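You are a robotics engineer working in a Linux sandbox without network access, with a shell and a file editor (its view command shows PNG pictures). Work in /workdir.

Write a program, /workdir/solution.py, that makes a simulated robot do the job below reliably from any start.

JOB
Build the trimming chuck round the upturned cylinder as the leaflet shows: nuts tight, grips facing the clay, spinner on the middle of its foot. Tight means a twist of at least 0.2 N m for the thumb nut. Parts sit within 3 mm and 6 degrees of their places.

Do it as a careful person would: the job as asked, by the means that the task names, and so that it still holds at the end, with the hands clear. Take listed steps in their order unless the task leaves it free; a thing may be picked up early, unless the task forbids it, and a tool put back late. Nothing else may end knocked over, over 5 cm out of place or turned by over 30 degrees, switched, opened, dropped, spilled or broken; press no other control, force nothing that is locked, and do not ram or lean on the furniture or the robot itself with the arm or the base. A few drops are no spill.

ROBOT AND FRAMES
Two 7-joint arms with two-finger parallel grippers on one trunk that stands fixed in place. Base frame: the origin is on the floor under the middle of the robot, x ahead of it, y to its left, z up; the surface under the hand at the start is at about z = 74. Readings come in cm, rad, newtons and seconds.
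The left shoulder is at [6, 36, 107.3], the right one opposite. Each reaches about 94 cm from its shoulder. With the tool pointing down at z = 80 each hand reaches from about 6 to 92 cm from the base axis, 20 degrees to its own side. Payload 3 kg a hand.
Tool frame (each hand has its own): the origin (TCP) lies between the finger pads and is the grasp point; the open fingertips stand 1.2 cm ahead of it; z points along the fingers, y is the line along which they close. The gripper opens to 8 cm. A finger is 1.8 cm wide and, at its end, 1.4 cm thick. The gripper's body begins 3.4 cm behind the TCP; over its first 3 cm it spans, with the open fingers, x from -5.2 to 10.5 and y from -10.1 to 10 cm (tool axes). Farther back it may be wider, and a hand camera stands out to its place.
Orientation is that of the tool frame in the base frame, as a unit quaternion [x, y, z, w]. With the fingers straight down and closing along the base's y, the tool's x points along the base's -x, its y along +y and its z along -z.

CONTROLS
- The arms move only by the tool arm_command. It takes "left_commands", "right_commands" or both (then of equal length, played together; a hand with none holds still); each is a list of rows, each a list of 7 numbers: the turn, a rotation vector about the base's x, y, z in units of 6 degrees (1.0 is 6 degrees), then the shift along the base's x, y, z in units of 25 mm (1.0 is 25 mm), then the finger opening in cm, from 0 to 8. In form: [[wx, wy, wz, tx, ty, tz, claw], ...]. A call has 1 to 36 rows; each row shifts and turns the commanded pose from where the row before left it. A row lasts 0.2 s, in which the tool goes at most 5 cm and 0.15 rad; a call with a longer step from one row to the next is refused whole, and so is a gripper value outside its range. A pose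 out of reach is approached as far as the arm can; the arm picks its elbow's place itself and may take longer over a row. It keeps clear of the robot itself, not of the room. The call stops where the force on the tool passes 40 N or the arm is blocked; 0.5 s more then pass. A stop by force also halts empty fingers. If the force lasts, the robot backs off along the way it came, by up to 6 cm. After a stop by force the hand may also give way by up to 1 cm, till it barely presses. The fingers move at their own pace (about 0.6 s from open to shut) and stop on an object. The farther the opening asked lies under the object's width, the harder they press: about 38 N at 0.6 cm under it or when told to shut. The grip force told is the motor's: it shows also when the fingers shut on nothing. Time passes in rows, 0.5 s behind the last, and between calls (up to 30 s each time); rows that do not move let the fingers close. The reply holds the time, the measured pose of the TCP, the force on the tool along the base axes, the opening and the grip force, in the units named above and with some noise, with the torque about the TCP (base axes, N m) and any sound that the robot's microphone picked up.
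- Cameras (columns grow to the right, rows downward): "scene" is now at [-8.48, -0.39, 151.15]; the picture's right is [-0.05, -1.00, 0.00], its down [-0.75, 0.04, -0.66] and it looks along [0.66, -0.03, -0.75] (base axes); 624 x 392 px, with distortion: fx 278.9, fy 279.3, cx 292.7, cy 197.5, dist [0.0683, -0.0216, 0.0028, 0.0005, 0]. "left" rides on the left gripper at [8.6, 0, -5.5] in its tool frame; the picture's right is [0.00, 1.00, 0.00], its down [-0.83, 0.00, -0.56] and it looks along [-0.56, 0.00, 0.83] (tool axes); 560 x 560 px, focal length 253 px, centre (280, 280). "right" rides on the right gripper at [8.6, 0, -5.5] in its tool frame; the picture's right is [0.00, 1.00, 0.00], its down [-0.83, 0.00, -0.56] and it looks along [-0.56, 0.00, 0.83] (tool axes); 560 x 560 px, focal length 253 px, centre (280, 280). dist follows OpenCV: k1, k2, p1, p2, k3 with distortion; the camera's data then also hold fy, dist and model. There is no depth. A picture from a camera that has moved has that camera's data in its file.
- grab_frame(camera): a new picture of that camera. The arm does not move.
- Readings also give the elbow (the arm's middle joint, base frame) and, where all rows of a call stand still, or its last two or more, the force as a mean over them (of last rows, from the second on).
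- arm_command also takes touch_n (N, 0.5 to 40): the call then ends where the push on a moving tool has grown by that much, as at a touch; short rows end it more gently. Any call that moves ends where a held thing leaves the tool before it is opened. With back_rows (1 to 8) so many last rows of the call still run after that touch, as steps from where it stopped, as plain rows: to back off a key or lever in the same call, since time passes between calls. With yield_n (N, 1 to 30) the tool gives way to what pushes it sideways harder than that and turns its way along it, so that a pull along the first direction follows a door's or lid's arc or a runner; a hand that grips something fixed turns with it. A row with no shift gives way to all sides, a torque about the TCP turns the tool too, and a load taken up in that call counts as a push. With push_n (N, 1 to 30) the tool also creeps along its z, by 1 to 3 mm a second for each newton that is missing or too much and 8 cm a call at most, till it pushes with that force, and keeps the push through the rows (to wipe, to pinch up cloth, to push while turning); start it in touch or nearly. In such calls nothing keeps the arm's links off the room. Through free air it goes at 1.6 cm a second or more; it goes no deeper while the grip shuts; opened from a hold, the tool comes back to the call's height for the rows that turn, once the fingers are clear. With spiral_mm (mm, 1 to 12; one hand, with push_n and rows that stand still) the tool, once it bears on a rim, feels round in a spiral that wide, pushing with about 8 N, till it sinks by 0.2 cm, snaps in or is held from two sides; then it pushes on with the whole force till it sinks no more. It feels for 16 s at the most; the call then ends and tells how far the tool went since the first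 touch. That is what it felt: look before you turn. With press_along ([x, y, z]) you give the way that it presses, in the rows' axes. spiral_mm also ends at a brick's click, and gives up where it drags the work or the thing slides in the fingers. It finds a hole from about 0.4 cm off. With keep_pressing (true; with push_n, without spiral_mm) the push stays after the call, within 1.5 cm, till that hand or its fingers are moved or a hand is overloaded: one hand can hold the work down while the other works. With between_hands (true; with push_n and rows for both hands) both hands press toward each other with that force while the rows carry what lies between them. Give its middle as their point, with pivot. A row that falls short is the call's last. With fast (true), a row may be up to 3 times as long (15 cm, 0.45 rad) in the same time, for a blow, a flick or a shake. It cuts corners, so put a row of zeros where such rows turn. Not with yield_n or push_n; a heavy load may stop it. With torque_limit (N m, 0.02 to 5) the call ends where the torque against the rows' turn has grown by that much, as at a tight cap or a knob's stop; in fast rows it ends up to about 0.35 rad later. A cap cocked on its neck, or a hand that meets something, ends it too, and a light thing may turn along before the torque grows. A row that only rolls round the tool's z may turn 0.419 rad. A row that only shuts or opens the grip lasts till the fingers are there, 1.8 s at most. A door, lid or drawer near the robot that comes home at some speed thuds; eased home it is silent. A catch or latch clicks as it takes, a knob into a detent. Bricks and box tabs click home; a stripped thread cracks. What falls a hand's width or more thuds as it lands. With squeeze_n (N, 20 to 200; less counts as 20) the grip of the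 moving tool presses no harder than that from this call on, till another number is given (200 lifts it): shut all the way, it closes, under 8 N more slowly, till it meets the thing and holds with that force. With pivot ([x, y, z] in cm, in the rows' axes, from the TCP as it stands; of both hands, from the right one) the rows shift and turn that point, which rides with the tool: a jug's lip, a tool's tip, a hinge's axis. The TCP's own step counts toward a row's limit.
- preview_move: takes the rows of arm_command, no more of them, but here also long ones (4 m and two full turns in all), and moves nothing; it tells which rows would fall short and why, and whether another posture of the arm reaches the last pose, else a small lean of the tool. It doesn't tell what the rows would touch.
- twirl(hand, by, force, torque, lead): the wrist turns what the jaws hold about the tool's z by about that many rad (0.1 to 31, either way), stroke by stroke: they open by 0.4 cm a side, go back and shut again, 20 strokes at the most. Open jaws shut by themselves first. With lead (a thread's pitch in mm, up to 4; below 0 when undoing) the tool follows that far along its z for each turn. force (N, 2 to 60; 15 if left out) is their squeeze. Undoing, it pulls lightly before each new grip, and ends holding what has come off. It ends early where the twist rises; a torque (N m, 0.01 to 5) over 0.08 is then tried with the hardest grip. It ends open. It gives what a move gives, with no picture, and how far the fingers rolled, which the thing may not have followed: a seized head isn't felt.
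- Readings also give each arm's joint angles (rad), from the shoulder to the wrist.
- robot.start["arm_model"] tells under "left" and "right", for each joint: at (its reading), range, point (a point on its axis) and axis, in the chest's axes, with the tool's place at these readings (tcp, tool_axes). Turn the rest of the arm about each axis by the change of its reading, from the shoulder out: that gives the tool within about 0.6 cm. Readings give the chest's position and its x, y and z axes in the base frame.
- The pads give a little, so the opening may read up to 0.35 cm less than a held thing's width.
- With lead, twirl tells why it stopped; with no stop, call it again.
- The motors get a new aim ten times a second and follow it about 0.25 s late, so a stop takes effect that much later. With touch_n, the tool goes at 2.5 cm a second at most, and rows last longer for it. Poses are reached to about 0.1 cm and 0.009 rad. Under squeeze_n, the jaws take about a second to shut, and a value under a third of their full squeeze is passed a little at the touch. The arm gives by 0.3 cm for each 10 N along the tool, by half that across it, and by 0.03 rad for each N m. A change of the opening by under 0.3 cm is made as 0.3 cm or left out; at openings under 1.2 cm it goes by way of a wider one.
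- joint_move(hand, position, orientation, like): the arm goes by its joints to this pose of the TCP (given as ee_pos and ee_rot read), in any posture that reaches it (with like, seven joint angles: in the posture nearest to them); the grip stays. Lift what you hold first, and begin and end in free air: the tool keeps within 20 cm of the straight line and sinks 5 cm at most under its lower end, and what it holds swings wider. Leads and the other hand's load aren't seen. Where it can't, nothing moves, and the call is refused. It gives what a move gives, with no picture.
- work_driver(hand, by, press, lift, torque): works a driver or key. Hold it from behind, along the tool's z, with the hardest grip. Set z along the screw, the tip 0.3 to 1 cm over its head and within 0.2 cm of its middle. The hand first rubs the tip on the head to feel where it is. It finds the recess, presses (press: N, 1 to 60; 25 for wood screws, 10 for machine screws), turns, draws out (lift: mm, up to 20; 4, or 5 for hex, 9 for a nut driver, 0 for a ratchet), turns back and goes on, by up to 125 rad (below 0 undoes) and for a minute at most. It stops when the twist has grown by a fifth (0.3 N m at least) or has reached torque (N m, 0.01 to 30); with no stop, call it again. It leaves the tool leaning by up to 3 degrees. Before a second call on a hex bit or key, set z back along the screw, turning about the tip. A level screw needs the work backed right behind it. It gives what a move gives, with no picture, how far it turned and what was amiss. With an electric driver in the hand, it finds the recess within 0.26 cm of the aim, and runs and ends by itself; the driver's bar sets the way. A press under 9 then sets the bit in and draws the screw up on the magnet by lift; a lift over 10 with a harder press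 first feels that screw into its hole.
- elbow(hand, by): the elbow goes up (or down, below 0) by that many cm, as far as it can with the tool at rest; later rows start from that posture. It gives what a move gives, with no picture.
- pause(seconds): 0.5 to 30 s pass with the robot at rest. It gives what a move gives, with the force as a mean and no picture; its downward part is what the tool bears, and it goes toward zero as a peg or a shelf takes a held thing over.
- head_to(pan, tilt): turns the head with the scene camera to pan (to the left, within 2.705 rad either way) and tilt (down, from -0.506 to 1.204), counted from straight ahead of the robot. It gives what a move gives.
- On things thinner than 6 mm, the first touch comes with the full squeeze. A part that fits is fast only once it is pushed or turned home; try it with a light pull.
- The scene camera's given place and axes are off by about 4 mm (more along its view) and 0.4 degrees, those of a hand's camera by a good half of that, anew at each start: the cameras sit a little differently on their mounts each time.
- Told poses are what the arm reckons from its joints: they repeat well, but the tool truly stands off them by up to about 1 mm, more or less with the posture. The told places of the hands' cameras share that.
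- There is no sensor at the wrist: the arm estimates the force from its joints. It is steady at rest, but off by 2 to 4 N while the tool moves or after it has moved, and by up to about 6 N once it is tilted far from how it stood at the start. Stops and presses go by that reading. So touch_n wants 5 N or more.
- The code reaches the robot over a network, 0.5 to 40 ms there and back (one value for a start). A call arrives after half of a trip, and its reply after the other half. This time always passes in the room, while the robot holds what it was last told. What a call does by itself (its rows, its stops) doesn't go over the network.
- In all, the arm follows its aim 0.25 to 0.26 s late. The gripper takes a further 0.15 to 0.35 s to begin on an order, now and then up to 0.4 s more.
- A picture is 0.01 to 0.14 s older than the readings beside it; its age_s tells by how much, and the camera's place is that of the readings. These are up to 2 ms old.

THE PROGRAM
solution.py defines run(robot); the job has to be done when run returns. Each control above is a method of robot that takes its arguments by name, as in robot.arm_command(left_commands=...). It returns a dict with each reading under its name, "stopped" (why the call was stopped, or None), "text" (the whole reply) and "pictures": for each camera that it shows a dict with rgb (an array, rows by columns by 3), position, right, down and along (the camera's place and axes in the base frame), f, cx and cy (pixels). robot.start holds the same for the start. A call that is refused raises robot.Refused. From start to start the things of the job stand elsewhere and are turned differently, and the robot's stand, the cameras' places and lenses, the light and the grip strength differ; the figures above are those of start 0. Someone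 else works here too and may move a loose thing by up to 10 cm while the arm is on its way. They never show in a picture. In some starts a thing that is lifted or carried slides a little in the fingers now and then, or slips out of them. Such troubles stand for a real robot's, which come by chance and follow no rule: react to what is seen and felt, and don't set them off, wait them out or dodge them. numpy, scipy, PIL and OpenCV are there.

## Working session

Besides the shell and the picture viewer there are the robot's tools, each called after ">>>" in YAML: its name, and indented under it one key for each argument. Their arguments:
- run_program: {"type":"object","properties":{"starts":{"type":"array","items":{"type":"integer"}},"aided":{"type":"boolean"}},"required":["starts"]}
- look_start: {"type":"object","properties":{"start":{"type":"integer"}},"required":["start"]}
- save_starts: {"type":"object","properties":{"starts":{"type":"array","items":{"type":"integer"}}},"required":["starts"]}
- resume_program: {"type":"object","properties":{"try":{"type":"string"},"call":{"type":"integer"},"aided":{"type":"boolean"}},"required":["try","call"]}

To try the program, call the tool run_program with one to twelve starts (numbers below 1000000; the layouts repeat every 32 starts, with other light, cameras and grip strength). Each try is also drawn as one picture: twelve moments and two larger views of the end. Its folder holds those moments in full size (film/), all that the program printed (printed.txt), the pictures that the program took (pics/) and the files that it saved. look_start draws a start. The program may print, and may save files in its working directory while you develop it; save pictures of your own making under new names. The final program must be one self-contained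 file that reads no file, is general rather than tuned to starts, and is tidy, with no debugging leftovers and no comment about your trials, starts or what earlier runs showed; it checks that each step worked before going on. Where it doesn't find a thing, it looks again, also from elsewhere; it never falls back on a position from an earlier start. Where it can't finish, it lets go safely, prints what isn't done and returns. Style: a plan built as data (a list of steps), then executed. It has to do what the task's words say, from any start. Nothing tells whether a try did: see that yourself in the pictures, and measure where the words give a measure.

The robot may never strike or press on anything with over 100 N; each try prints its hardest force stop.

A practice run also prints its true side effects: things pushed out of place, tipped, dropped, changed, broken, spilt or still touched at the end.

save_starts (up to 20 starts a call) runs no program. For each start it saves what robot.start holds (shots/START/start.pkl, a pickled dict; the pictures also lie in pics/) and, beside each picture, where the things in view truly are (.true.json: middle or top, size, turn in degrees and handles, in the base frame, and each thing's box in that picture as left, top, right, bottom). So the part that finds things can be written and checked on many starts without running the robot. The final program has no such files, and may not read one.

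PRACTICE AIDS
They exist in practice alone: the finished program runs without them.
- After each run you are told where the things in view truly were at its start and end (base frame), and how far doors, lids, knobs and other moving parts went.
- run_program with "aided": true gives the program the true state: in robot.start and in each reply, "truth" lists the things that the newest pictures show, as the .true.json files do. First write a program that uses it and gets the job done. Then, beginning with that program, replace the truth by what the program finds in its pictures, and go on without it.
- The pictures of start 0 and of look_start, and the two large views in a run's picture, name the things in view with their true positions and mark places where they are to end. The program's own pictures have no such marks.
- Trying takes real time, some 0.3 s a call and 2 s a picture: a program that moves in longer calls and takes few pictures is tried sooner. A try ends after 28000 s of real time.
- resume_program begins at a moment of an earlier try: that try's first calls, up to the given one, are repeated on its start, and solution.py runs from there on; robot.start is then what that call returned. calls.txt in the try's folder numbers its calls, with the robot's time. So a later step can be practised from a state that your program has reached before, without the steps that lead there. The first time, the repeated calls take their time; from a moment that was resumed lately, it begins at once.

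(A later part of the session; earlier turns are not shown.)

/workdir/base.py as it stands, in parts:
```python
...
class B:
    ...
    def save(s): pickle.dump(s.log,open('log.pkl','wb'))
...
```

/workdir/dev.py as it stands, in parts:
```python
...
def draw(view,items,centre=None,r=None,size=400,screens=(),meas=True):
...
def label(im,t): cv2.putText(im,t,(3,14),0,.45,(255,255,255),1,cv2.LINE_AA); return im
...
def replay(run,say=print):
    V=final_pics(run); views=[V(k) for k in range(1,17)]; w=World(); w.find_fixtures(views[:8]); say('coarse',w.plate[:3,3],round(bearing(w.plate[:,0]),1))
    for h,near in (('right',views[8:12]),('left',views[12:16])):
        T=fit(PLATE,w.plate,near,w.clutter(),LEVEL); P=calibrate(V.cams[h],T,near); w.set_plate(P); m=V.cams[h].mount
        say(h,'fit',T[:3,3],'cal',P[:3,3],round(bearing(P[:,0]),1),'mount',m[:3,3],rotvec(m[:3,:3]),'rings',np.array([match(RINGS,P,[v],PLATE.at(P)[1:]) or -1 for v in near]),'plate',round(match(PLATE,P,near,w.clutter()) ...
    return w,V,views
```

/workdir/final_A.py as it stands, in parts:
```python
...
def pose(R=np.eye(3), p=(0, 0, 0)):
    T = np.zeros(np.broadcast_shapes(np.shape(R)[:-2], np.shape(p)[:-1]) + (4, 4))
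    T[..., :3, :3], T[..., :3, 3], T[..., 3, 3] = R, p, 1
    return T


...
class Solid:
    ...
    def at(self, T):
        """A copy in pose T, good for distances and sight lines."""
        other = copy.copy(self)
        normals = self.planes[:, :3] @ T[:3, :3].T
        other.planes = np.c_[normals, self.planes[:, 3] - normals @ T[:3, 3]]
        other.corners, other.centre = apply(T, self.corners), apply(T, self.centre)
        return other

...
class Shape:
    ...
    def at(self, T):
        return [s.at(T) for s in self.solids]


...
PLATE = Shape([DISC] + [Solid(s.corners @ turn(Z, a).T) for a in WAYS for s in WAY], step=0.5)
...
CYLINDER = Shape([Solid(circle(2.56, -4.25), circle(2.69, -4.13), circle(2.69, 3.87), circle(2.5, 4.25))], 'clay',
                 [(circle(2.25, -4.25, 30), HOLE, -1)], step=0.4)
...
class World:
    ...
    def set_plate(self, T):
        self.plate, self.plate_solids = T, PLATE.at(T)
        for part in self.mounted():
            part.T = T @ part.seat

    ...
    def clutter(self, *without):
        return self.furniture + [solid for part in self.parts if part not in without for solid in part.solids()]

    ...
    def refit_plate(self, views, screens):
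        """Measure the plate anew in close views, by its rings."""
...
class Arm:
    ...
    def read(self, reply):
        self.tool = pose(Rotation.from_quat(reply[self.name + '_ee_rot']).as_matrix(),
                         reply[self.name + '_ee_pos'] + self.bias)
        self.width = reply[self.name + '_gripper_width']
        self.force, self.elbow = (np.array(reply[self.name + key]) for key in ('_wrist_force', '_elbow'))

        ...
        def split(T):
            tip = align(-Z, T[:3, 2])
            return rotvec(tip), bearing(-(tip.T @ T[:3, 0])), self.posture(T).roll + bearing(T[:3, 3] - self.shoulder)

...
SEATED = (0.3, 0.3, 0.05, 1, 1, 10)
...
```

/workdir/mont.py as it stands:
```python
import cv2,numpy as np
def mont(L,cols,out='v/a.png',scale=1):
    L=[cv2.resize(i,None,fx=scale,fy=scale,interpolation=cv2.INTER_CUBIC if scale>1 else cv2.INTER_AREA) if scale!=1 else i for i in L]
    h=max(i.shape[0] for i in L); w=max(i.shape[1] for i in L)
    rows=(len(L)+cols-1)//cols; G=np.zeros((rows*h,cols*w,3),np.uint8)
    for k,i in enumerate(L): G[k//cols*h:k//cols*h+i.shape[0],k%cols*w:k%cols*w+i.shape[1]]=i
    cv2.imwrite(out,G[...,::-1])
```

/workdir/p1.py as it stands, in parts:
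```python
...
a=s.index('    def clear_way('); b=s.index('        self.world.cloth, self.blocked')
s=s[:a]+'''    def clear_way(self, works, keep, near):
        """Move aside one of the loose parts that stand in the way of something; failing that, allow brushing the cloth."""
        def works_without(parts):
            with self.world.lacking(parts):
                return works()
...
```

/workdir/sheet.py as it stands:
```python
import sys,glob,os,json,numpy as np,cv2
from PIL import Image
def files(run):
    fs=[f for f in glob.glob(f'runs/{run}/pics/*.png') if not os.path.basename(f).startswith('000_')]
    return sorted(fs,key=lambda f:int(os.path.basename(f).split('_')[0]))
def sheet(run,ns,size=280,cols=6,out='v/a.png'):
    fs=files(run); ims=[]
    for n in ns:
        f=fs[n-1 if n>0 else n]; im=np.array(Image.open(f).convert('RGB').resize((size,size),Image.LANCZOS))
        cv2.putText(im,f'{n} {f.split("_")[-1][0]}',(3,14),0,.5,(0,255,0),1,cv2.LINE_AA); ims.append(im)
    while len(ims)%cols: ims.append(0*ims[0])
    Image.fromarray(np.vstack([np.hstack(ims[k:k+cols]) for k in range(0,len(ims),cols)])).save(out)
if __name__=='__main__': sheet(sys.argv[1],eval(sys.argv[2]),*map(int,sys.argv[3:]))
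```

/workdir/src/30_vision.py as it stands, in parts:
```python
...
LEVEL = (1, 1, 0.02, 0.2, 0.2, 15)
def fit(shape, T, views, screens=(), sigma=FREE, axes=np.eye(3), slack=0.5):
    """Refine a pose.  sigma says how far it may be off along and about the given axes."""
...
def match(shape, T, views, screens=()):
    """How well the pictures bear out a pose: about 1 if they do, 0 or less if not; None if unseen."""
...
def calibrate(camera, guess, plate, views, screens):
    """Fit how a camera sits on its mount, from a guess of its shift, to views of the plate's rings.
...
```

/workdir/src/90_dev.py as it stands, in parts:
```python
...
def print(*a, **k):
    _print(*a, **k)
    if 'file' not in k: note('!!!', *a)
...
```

View /workdir/v/a.png

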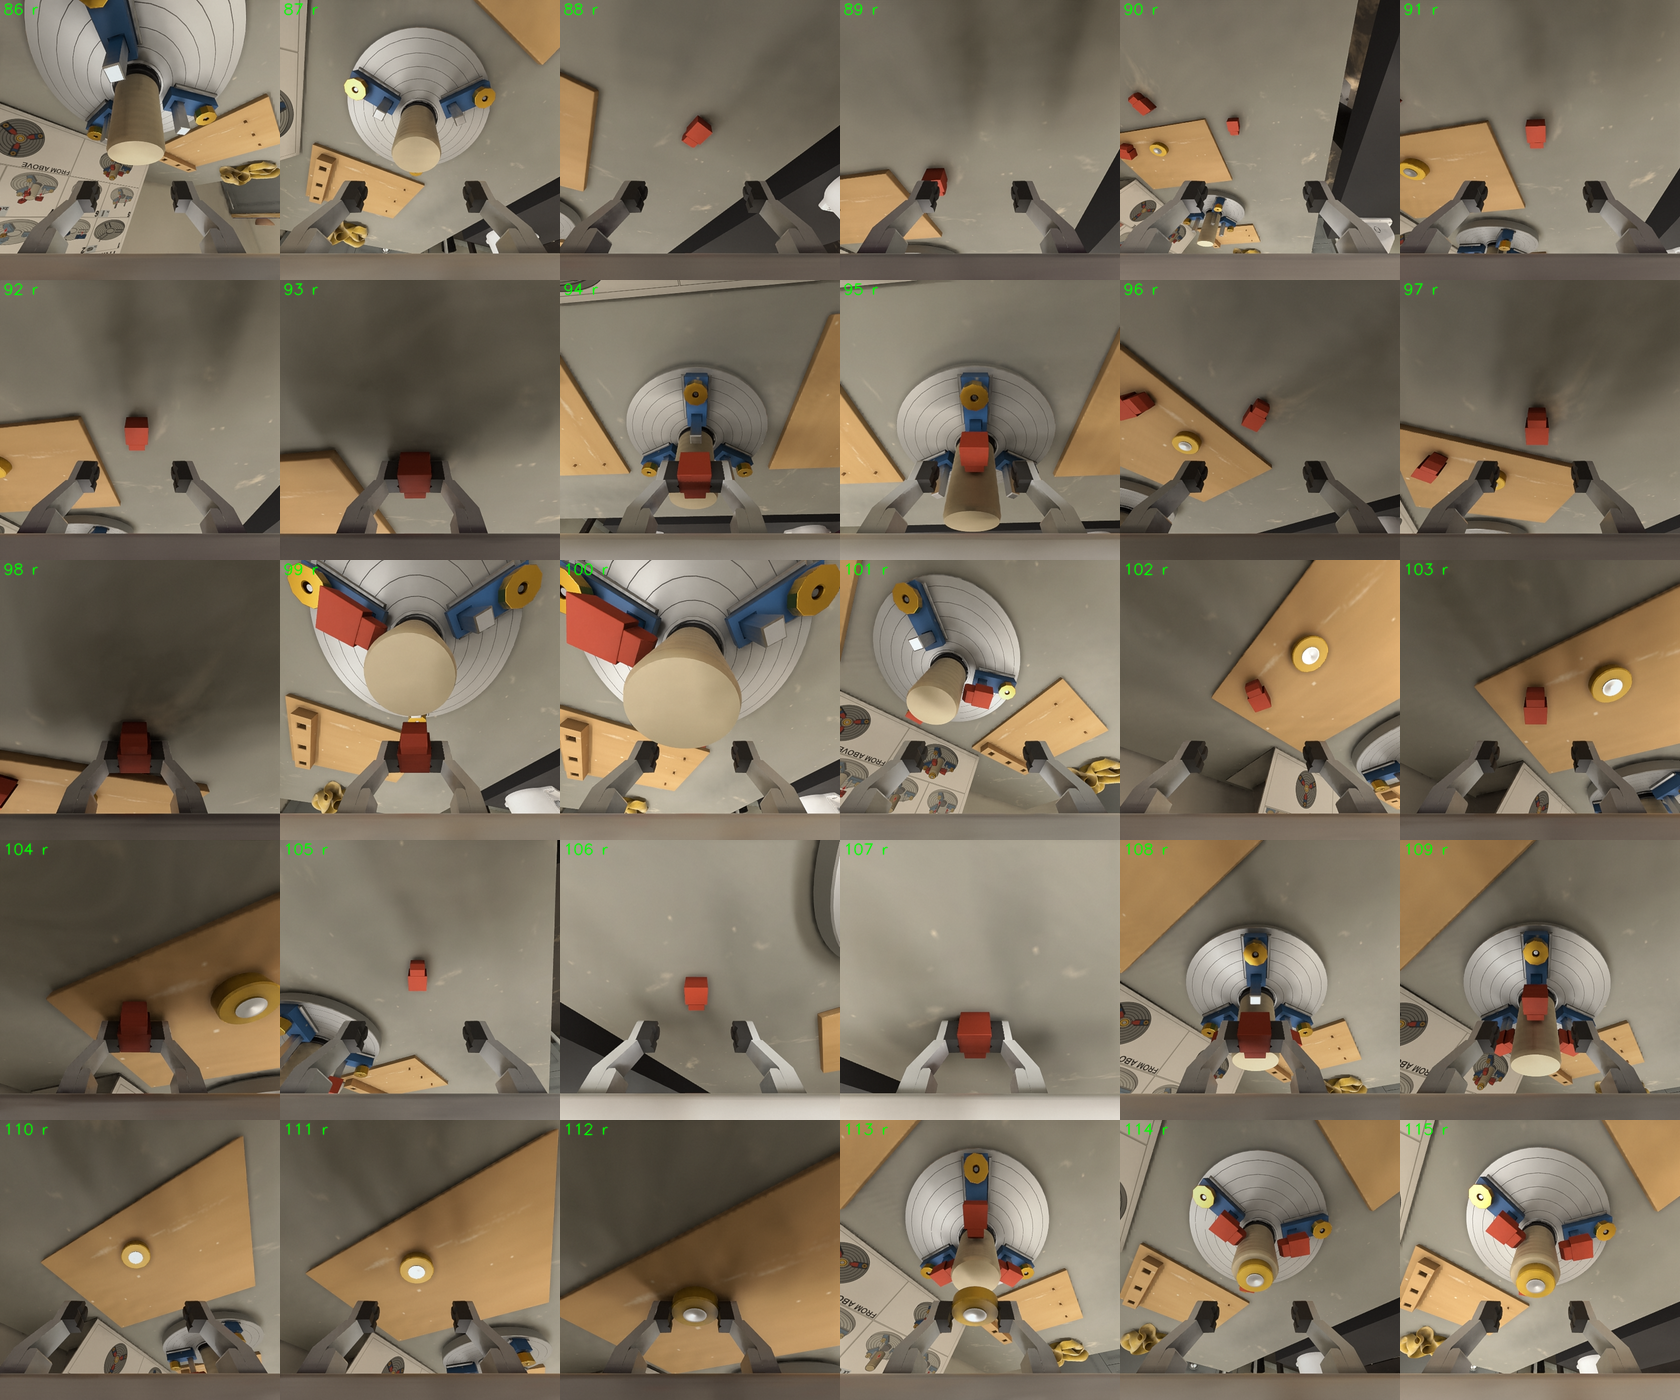

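```bash
cd /workdir; python3 - <<'E'
import re
s=open('dev.py').read()
s=s.replace("T=fit(PLATE,w.plate,near,w.clutter(),LEVEL); P=calibrate(V.cams[h],T,near); w.set_plate(P); m=V.cams[h].mount\n        say(h,'fit',T[:3,3],'cal'","g,m,P=max((calibrate(V.cams[h],q,w.plate,near,w.clutter()) for q in MOUNT_GUESSES),key=first); w.set_plate(P); V.cams[h].mount=m\n        say(h,'cal'")
open('dev.py','w').write(s)
E
cat > /tmp/q.py <<'E'
exec(open('dev.py').read())
from PIL import Image
w,V,views=replay('040_start121')
ims=[]
for n,wd in ((85,5.4),(86,6),(87,8),(94,2.3),(95,6),(99,2.3),(100,6),(101,8),(108,2.3),(109,6),(113,3.7),(114,6),(115,6)):
    v=V(n,wd); w.refit_plate([v],CYLINDER.at(w.plate@pose(p=(0,0,5.25))) )
    G=w.plate@pose(p=(0,0,5.25)); T=fit(CYLINDER,G,[v],w.plate_solids,SEATED,slack=0.4)
    T2=fit(CYLINDER,G,[v],w.plate_solids,(0.5,0.5,0.1,4,4,1),slack=0.4)
    print(n,w.plate[:3,3],(T-G)[:3,3],round(match(CYLINDER,T,[v],w.plate_solids) or -1,2),T[:2,2]*57,'|',(T2-G)[:3,3],T2[:2,2]*57)
    if n in (86,87,95,100,101,109,114,115): ims.append(label(draw(v,[(CYLINDER,G)],G[:3,3],r=7,size=420),str(n)))
Image.fromarray(np.vstack([np.hstack(ims[:4]),np.hstack(ims[4:])])).save('v/a.png')
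E
python3 /tmp/q.py; awk '$1>=590&&$1<=625{printf "%d:%.1f%s ",$1,$2-t,($4=="grab_frame"?"P":"")} {t=$2}' runs/040_start121/calls.txt
```

```text
coarse [63.88  7.36 76.14] -2.3
right cal [63.79  7.5  76.1 ] -3.2 mount [ 0.37 -0.45  0.04] [-0.09  0.12 -0.02] rings [0.56 0.59 0.59 0.58] plate 0.53
left cal [63.89  7.47 76.07] -2.9 mount [-0.06 -0.06  0.08] [-0.01  0.   -0.06] rings [0.61 0.6  0.61 0.59] plate 0.7
85 [63.82  7.52 76.13] [ 0.05  0.12 -0.01] -0.09 [ 0.15 -0.01] | [ 0.16  0.21 -0.05] [-0.58 -1.08]
86 [63.81  7.54 76.12] [ 0.19  0.18 -0.01] 0.56 [ 0.07 -0.09] | [ 0.19  0.18 -0.02] [ 0.08 -0.1 ]
87 [63.78  7.48 76.11] [ 0.2   0.17 -0.  ] 0.84 [ 0.27 -0.02] | [ 0.2   0.17 -0.  ] [ 0.27 -0.02]
94 [63.74  7.52 76.1 ] [ 0.25  0.18 -0.02] 0.32 [0.82 0.01] | [ 0.12  0.2  -0.03] [-1.79  0.28]
95 [63.77  7.49 76.12] [ 0.15  0.19 -0.02] 0.47 [0.34 0.01] | [ 0.14  0.2  -0.02] [0.36 0.02]
99 [63.74  7.48 76.1 ] [ 0.15  0.18 -0.02] 0.69 [0.14 0.2 ] | [ 0.15  0.18 -0.02] [0.1  0.19]
100 [63.77  7.49 76.11] [ 0.15  0.18 -0.02] 0.59 [0.15 0.17] | [ 0.15  0.18 -0.02] [0.14 0.16]
101 [63.74  7.51 76.09] [0.13 0.18 0.  ] 0.66 [0.14 0.14] | [0.13 0.18 0.  ] [0.15 0.14]
108 [63.82  7.46 76.08] [ 0.13  0.16 -0.01] -0.08 [0.22 0.04] | [ 0.15  0.18 -0.01] [0.43 0.47]
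109 [63.82  7.48 76.09] [ 0.12  0.15 -0.01] 0.27 [ 0.08 -0.07] | [ 0.13  0.16 -0.02] [ 0.09 -0.11]
113 [63.76  7.46 76.11] [0.13 0.15 0.  ] 0.53 [0.17 0.06] | [ 0.13  0.16 -0.01] [0.21 0.08]
114 [63.77  7.5  76.12] [ 0.18  0.17 -0.02] 0.57 [0.28 0.1 ] | [ 0.17  0.18 -0.03] [0.29 0.1 ]
115 [63.77  7.52 76.08] [ 0.18  0.18 -0.02] 0.55 [0.28 0.04] | [ 0.17  0.19 -0.04] [0.28 0.05]
590:1.9 591:0.0P 592:1.8 593:0.1P 594:1.5 595:0.9 596:1.0 597:0.9 598:2.5 599:1.0 600:0.9 601:1.0 602:2.1 603:0.0P 604:1.8 605:2.2 606:1.3 607:1.5 608:1.8 609:0.0P 610:1.9 611:1.0 612:0.9 613:1.0 614:1.6 615:0.9 616:1.7 617:1.9 618:1.0 619:0.0P 620:2.9 621:1.1 622:0.0P 623:3.8 624:1.4 625:0.0P 
```

View /workdir/v/a.png

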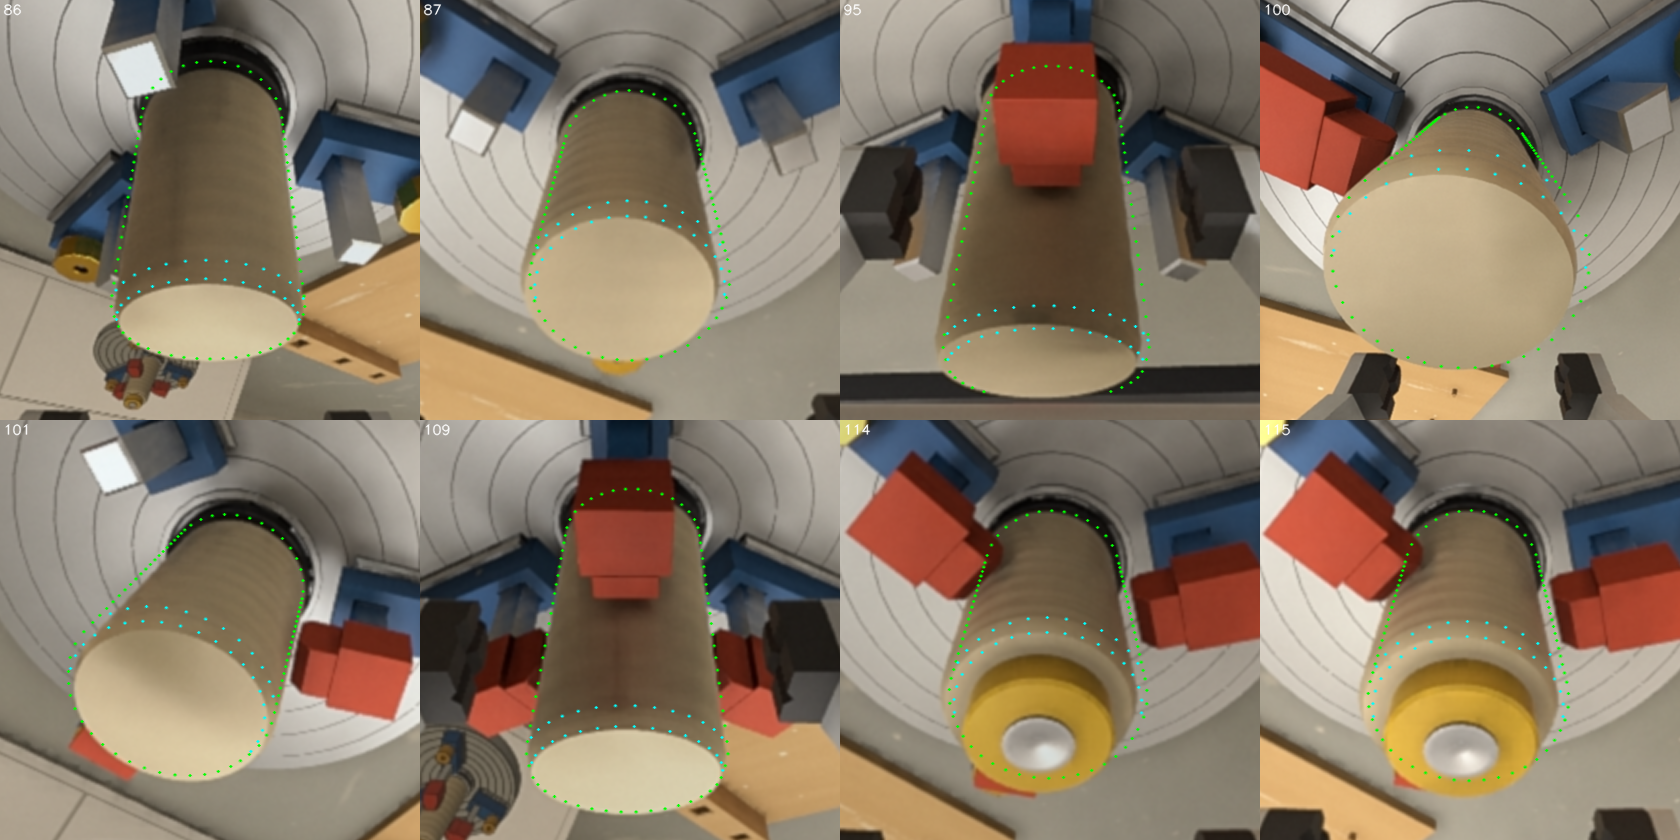

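```bash
cd /workdir; cat > ends.py <<'E'
import sys,numpy as np,cv2
from PIL import Image
import sheet
tag,starts=sys.argv[1],sys.argv[2:]; ims=[]
for s in starts:
    fs=sheet.files(f'{tag}_start{s}')
    for k in (-3,-1):
        im=np.array(Image.open(fs[k]).convert('RGB').crop((70,10,490,430)).resize((280,280),Image.LANCZOS))
        cv2.putText(im,f'{s} {k}',(3,14),0,.5,(0,255,0),1,cv2.LINE_AA); ims.append(im)
while len(ims)%6: ims.append(0*ims[0])
Image.fromarray(np.vstack([np.hstack(ims[k:k+6]) for k in range(0,len(ims),6)])).save('v/a.png')
E
python3 ends.py 040 111 112 113 114 115 116 117 118 119 120 121 124
```

```text
(no output)
```

View /workdir/v/a.png

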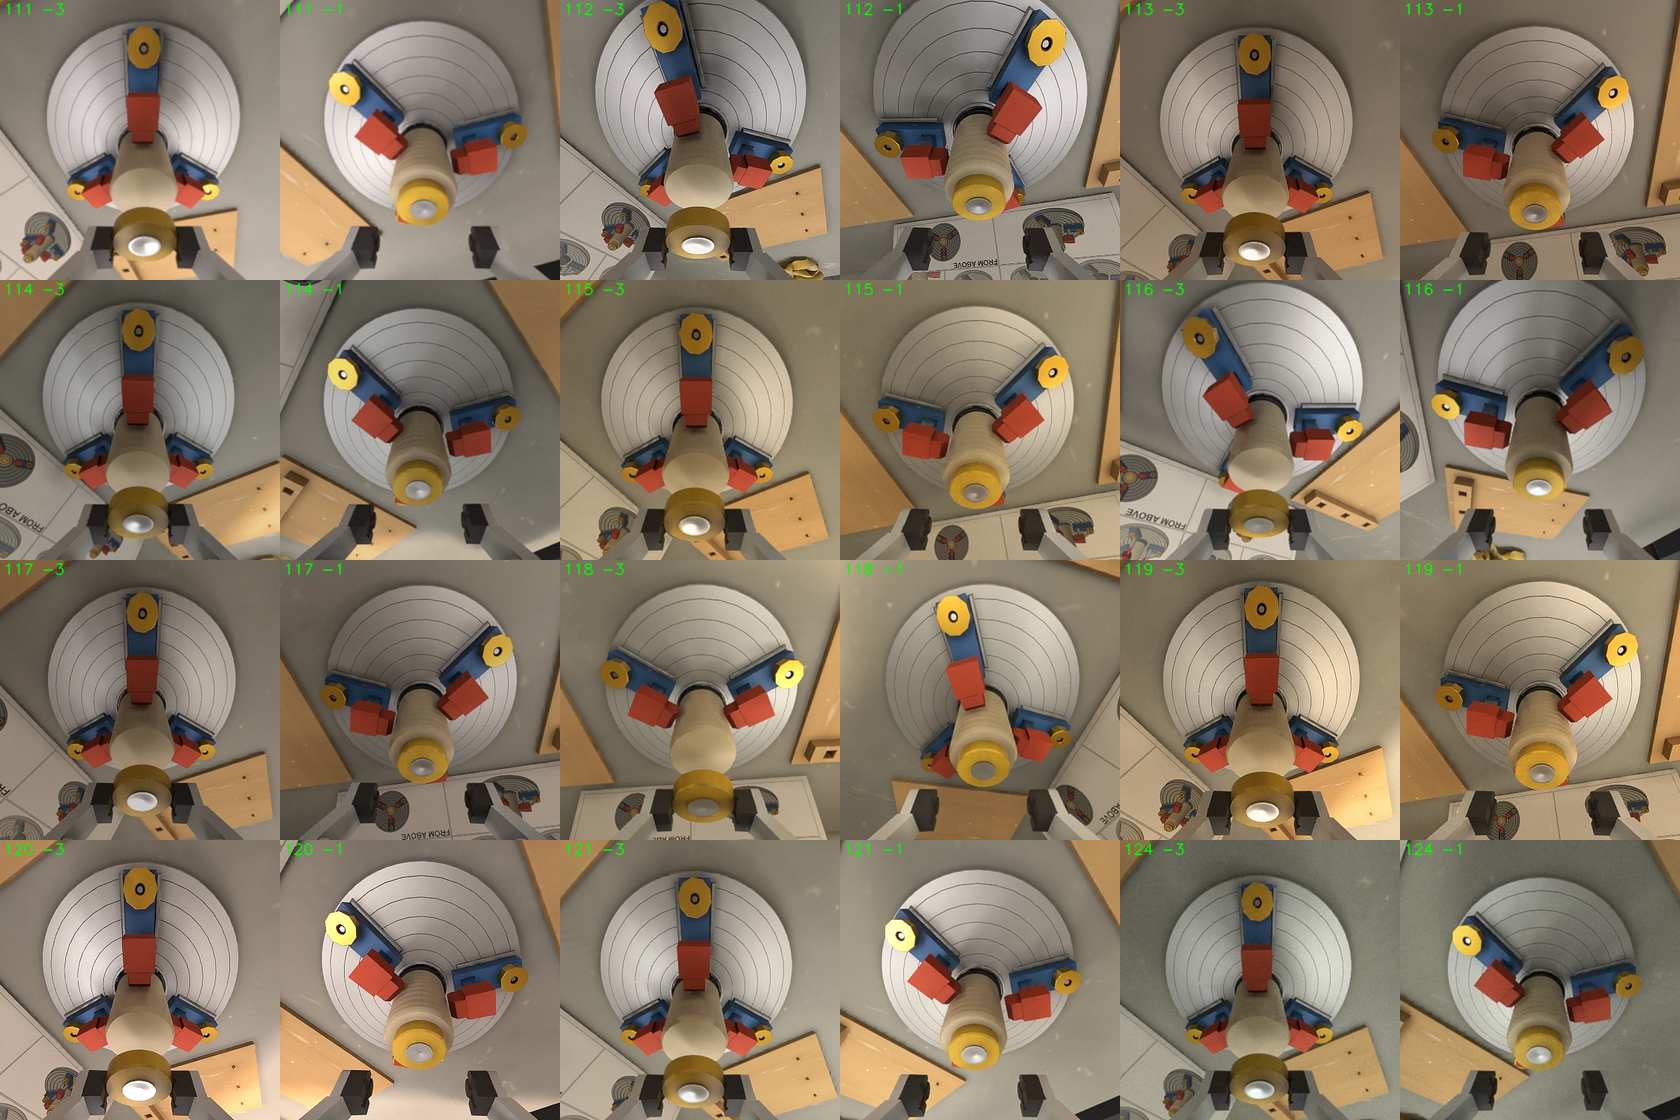

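```bash
cd /workdir; awk '/grab_frame/{n++; if(n>40 && n<75) printf "%d:c%d:%ds ", n,$1,$2}' runs/040_start115/calls.txt;  python3 sheet.py 040_start115 'range(44,74)' 280 6
```

```text
41:c246:449s 42:c248:459s 43:c250:463s 44:c252:470s 45:c256:483s 46:c258:486s 47:c260:495s 48:c262:498s 49:c272:509s 50:c282:527s 51:c284:529s 52:c294:539s 53:c297:544s 54:c304:552s 55:c316:581s 56:c318:585s 57:c384:773s 58:c386:776s 59:c400:791s 60:c402:798s 61:c404:801s 62:c408:810s 63:c410:813s 64:c414:823s 65:c416:829s 66:c422:842s 67:c424:845s 68:c434:856s 69:c444:874s 70:c446:876s 71:c456:887s 72:c459:892s 73:c466:900s 74:c476:912s 
```

View /workdir/v/a.png

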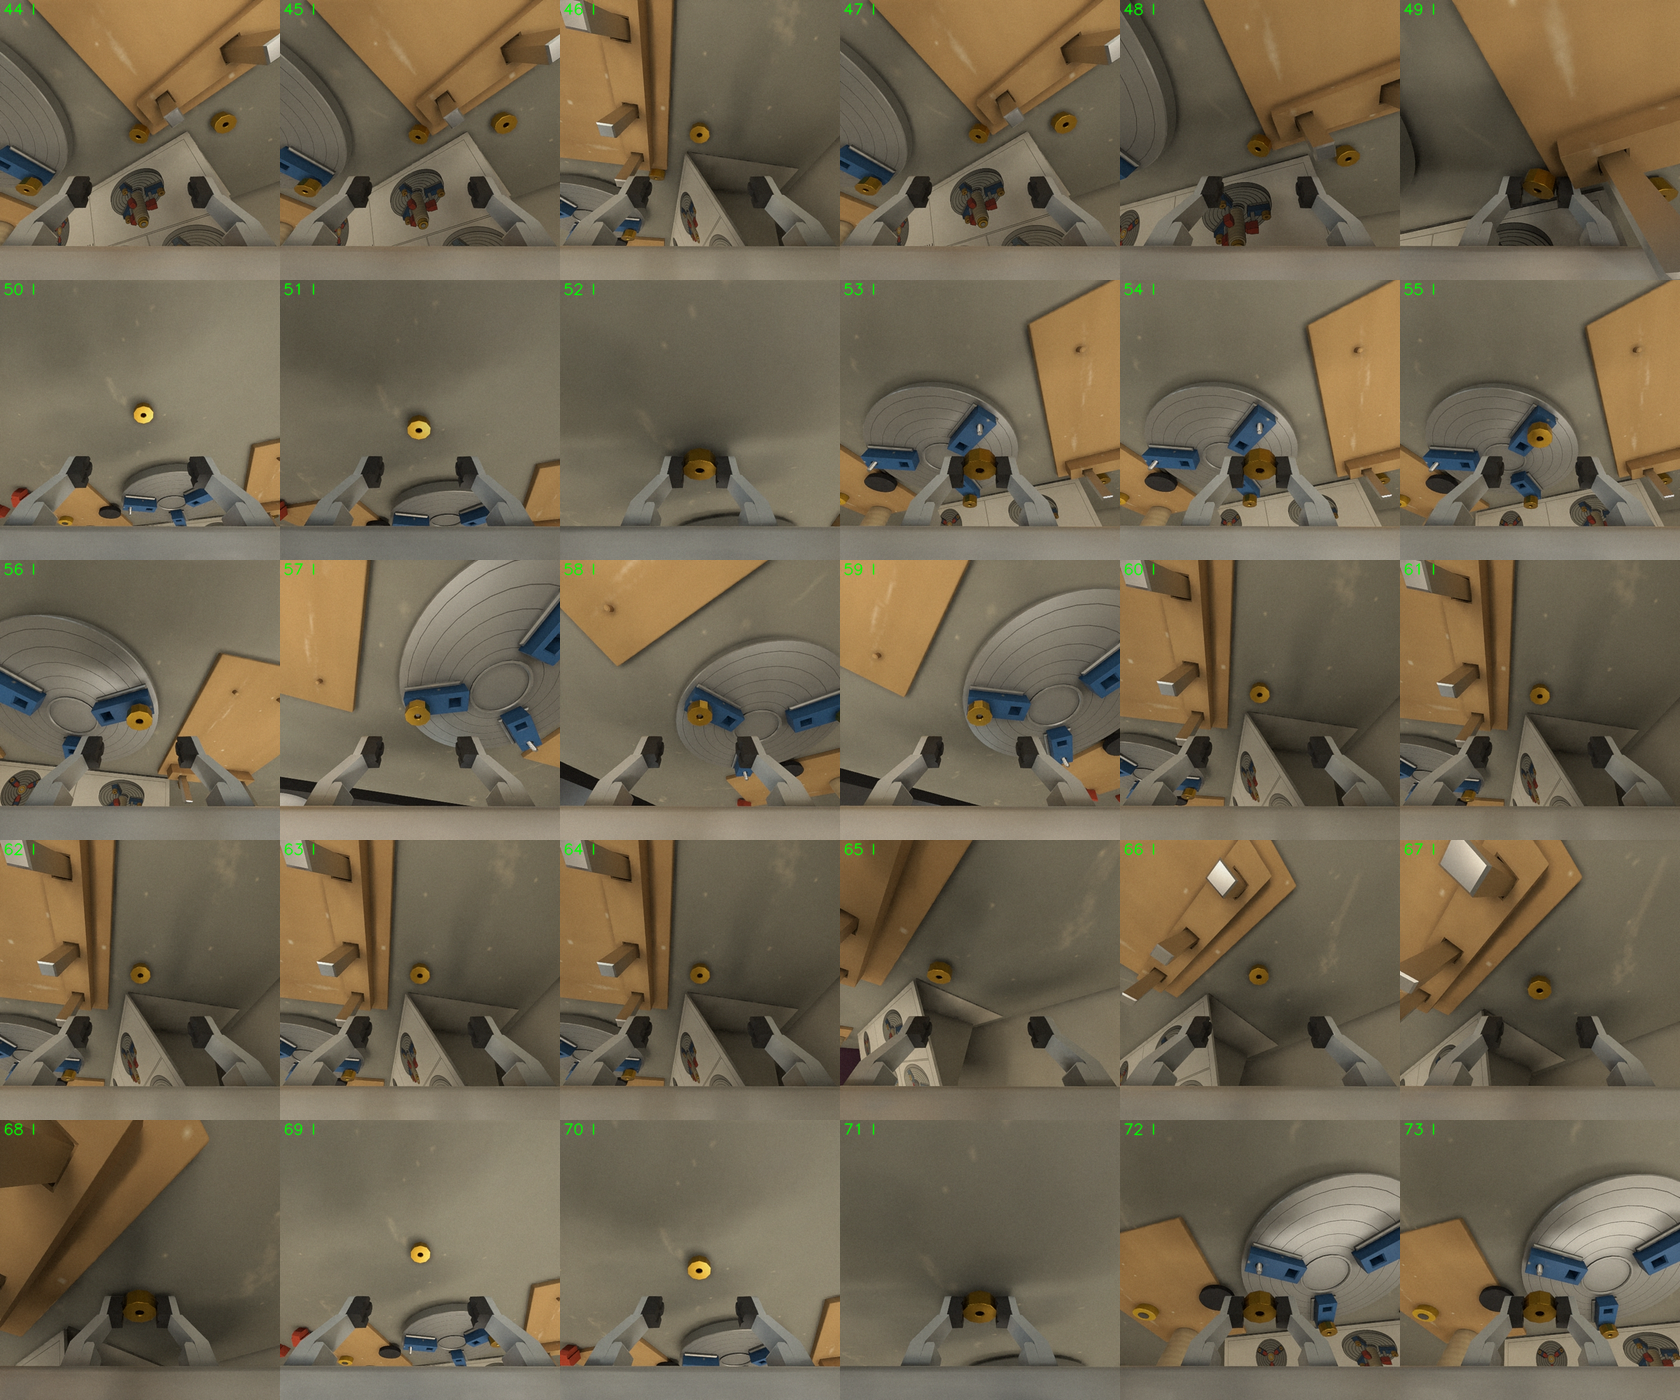

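```bash
cd /workdir; awk '/grab_frame/{n++; if(n>38 && n<115) printf "%d:c%d:%ds ", n,$1,$2}' runs/040_start114/calls.txt;  python3 sheet.py 040_start114 'list(range(44,56))+list(range(84,108))' 280 6
```

```text
39:c163:244s 40:c165:249s 41:c172:258s 42:c175:266s 43:c185:280s 44:c187:283s 45:c191:294s 46:c201:304s 47:c204:309s 48:c211:317s 49:c221:329s 50:c223:333s 51:c285:448s 52:c415:691s 53:c417:693s 54:c431:709s 55:c434:716s 56:c436:718s 57:c445:728s 58:c451:735s 59:c453:737s 60:c455:739s 61:c465:749s 62:c468:754s 63:c475:761s 64:c484:772s 65:c495:788s 66:c497:792s 67:c563:989s 68:c565:992s 69:c579:1008s 70:c581:1010s 71:c583:1012s 72:c592:1022s 73:c595:1028s 74:c602:1035s 75:c611:1053s 76:c623:1071s 77:c625:1078s 78:c691:1264s 79:c693:1267s 80:c707:1283s 81:c710:1298s 82:c712:1302s 83:c722:1314s 84:c726:1320s 85:c736:1331s 86:c739:1339s 87:c741:1340s 88:c751:1350s 89:c754:1355s 90:c761:1362s 91:c771:1377s 92:c773:1380s 93:c775:1381s 94:c785:1391s 95:c788:1396s 96:c796:1407s 97:c798:1410s 98:c800:1412s 99:c810:1422s 100:c813:1427s 101:c820:1435s 102:c829:1460s 103:c848:1504s 104:c850:1505s 105:c852:1507s 106:c854:1509s 107:c856:1510s 108:c866:1521s 109:c869:1525s 110:c876:1533s 111:c888:1550s 112:c891:1556s 113:c893:1558s 114:c895:1560s 
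```

View /workdir/v/a.png

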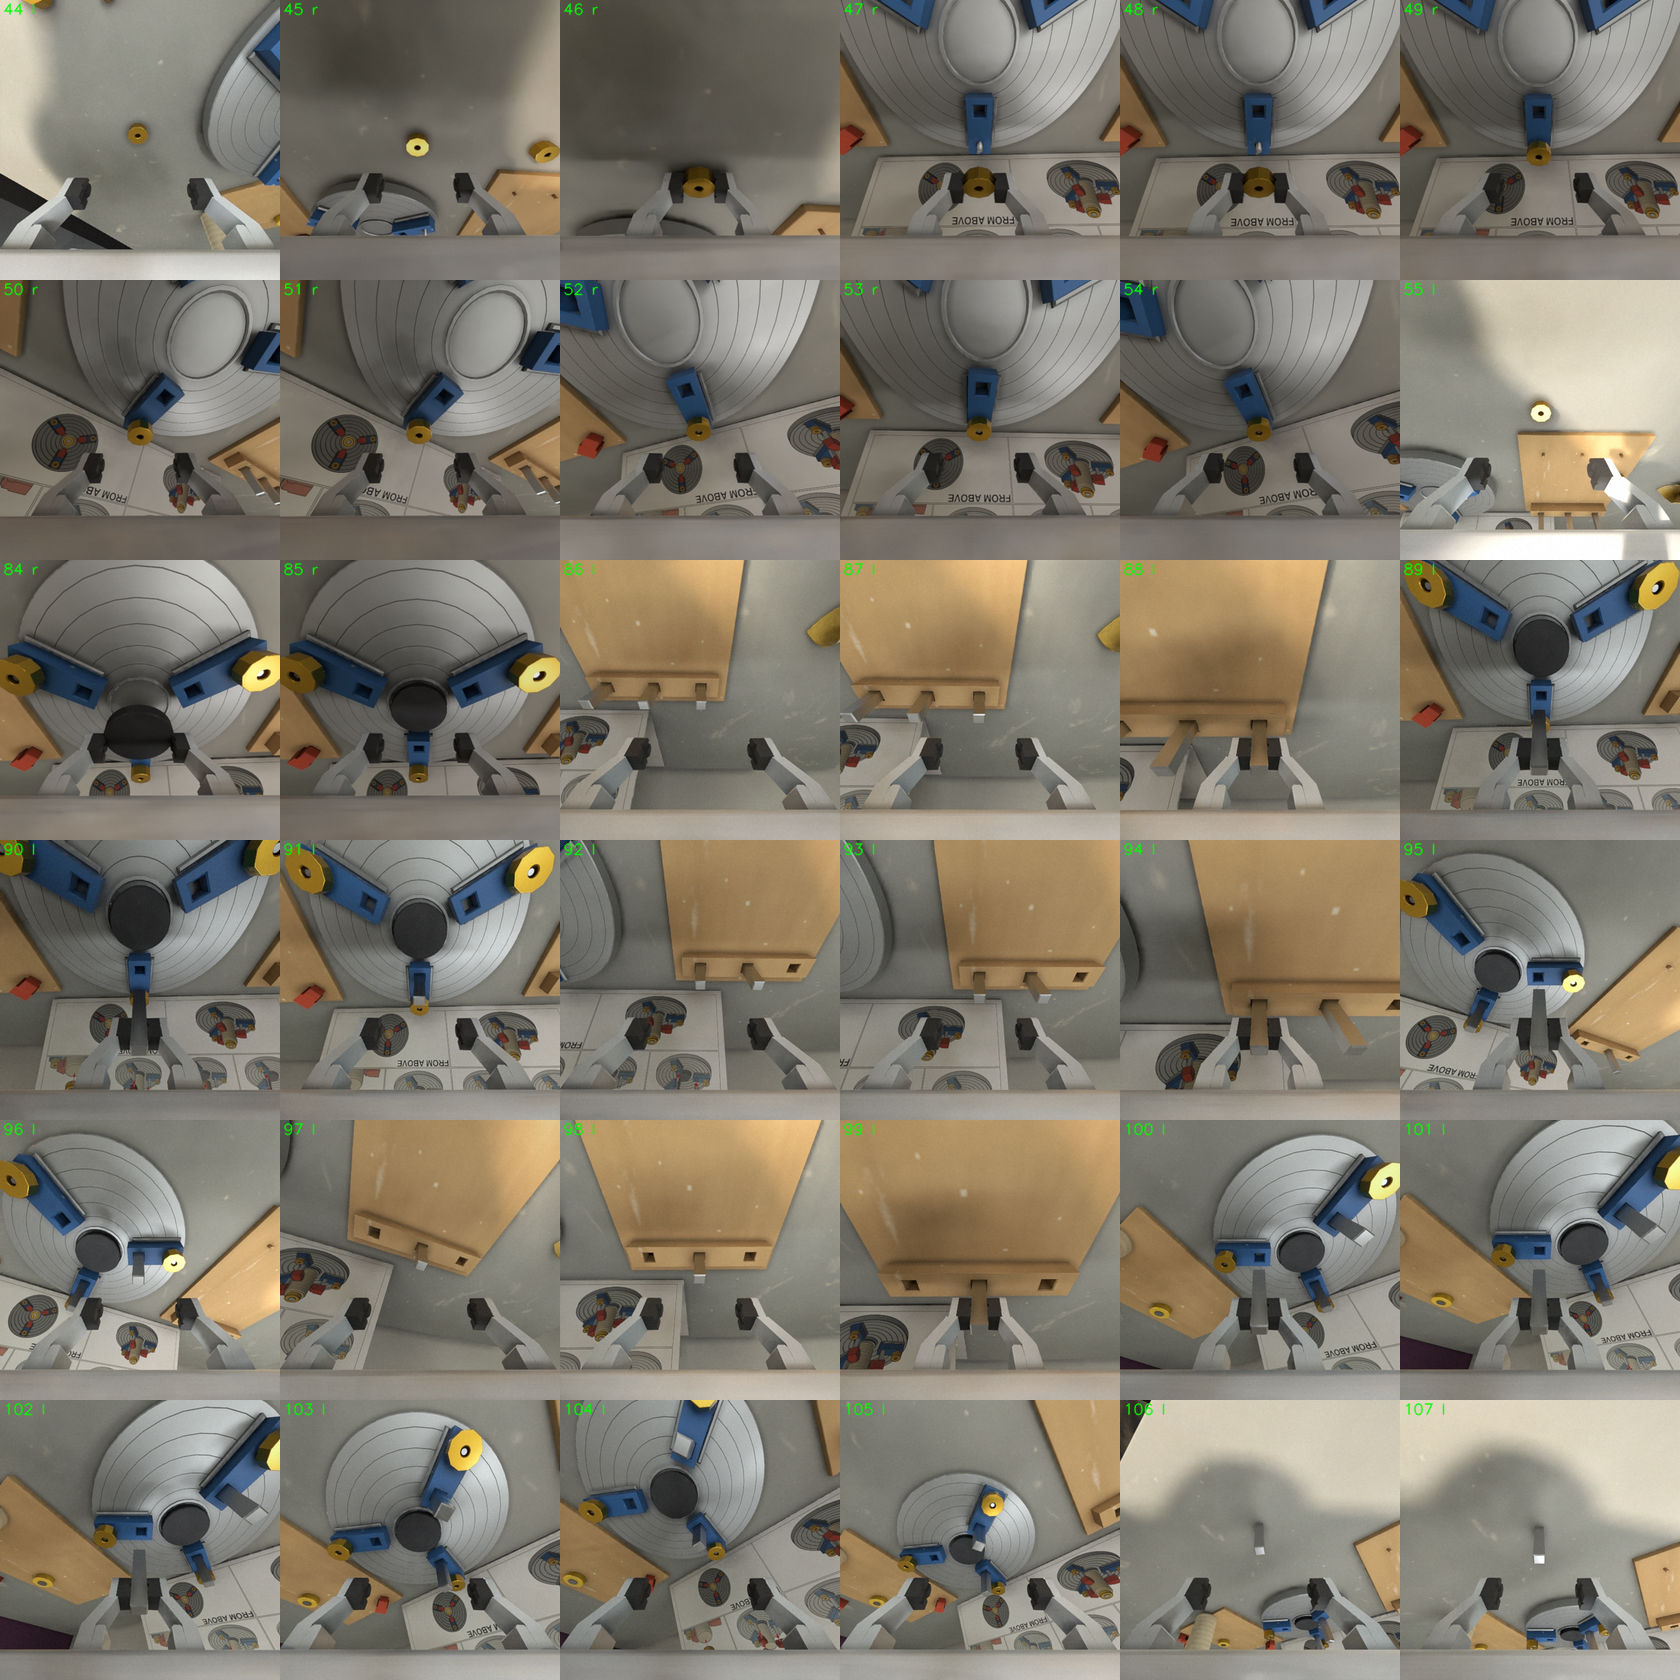

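```bash
cd /workdir; python3 - <<'E'
import glob,re,collections
for tag in ('030','032','034','039'):
    st=collections.defaultdict(collections.Counter)
    for f in sorted(glob.glob(f'runs/{tag}_*/log.txt')):
        kind=None; n=0
        for l in list(open(f))+['] ===== end']:
            w=l.split('] ',1)[-1].split()
            if not w: continue
            if w[0] in('=====','gripped'):
                if n: st[kind][n]+=1
                n=0
            if w[0]=='move': kind=w[1] if not n else kind
            if w[0]=='touch': n+=1
    print(tag,{k:dict(sorted(v.items())) for k,v in st.items()})
E
grep -h -A3 ' touch ' runs/039_start10[0-3]/log.txt | grep -B2 -A0 spiral | cut -c1-120 | head -50
```

```text
030 {'slider': {1: 32, 2: 4}, 'nut': {1: 26, 2: 10}, 'cushion': {1: 12}, 'rod': {1: 22, 2: 14}, 'cylinder': {1: 12}, 'grip': {1: 33, 2: 3, 3: 1}, 'spinner': {1: 12}}
032 {'slider': {1: 27, 2: 9}, 'nut': {1: 25, 2: 10}, 'cushion': {1: 11}, 'rod': {1: 21, 2: 12}, 'cylinder': {1: 11}, 'grip': {1: 33}, 'spinner': {1: 12}}
034 {'slider': {1: 27, 2: 9}, 'nut': {1: 26, 2: 10}, 'cushion': {1: 12}, 'rod': {1: 25, 2: 11}, 'cylinder': {1: 12}, 'grip': {1: 31, 2: 3, 3: 21}, 'spinner': {1: 11}}
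039 {'slider': {1: 31, 2: 5}, 'nut': {1: 25, 2: 11}, 'cushion': {1: 12}, 'rod': {1: 22, 2: 13, 3: 1}, 'cylinder': {1: 12}, 'grip': {1: 33, 2: 3}, 'spinner': {1: 12}}
[826s c444 p54] touch 0.6 [-2.   0.  -2.3] [0.04 0.06] 
[829s c445 p54] STOP stopped in row 2 (left hand): it sank and bears again, or is held from two sides; the commanded pos
[830s c446 p54] spiral 0.08 [-0.6 -0.2 -1.9] [-0.13  0.13] 
--
[1237s c662 p81] touch 1.76 [-1.3 -1.4  0.3] [ 0.02 -0.03] 
[1241s c663 p81] STOP stopped in row 2 (left hand): it sank and bears again, or is held from two sides; the commanded po
[1242s c664 p81] spiral 0.08 [-1.6  0.8  1.4] [-0.03  0.08] 
--
[147s c98 p21] touch 2.98 [ 0.  -1.   0.4] [-0.06 -0.09] 
[151s c99 p21] STOP stopped in row 2 (left hand): it sank and bears again, or is held from two sides; the commanded pose
[152s c100 p21] spiral 0.14 [ 0.3 -1.7  1. ] [-0.23 -0.01] 
--
[509s c287 p46] plate 1.27 0.02 0.03 
[515s c292 p46] touch 0.46 [-1.7  0.2 -0.5] [0.05 0.09] 
[534s c294 p46] spiral 0.02 [0.2 0.2 0. ] [0.06 0.12] 
--
[797s c407 p56] plate 0.72 0.03 0.03 
[804s c412 p56] touch 0.57 [-0.8  0.   0.1] [0.07 0.06] 
[822s c414 p56] spiral 0.1 [ 1.9 -0.6  0.6] [0.06 0.14] 
--
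[1202s c609 p76] touch 1.72 [-1.1 -0.8  0.2] [-0.06  0.05] 
[1209s c610 p76] STOP stopped in row 2 (left hand): it sank and bears again, or is held from two sides; the commanded po
[1210s c611 p76] spiral 0.17 [-1.2 -1.6 -0.4] [-0.16  0.1 ] 
--
[1245s c640 p82] plate 1.02 0.03 0.02 
[1248s c642 p82] touch 1.67 [-0.4 -0.4 -1.1] [-0.04  0.03] 
[1268s c644 p82] spiral 0.03 [-1.3 -1.5  0. ] [-0.1  -0.02] 
--
[1188s c596 p74] plate 1.01 0.03 0.06 
[1194s c601 p74] touch 1.78 [-0.7  0.9 -0.3] [ 0.04 -0.03] 
[1213s c603 p74] spiral 1.78 [-1.6  0.3 -2.6] [0.17 0.09] 
--
[1221s c610 p75] touch 1.85 [-0.2  0.2 -1.3] [ 0.02 -0.  ] 
[1233s c611 p75] STOP stopped in row 2 (left hand): it sank and bears again, or is held from two sides; the commanded po
[1235s c612 p75] spiral 0.67 [-1.1  1.8 -1.1] [ 0.44 -0.03] 
--
[1460s c767 p101] push 1.26 [-0.1 -1.9  1.8] 
[1469s c768 p101] STOP stopped in row 2 (right hand): it sank and bears again, or is held from two sides; the commanded 
[1470s c769 p101] spiral -0.02 [-2.1 -2.8  4.5] [0.2 0. ] 
```

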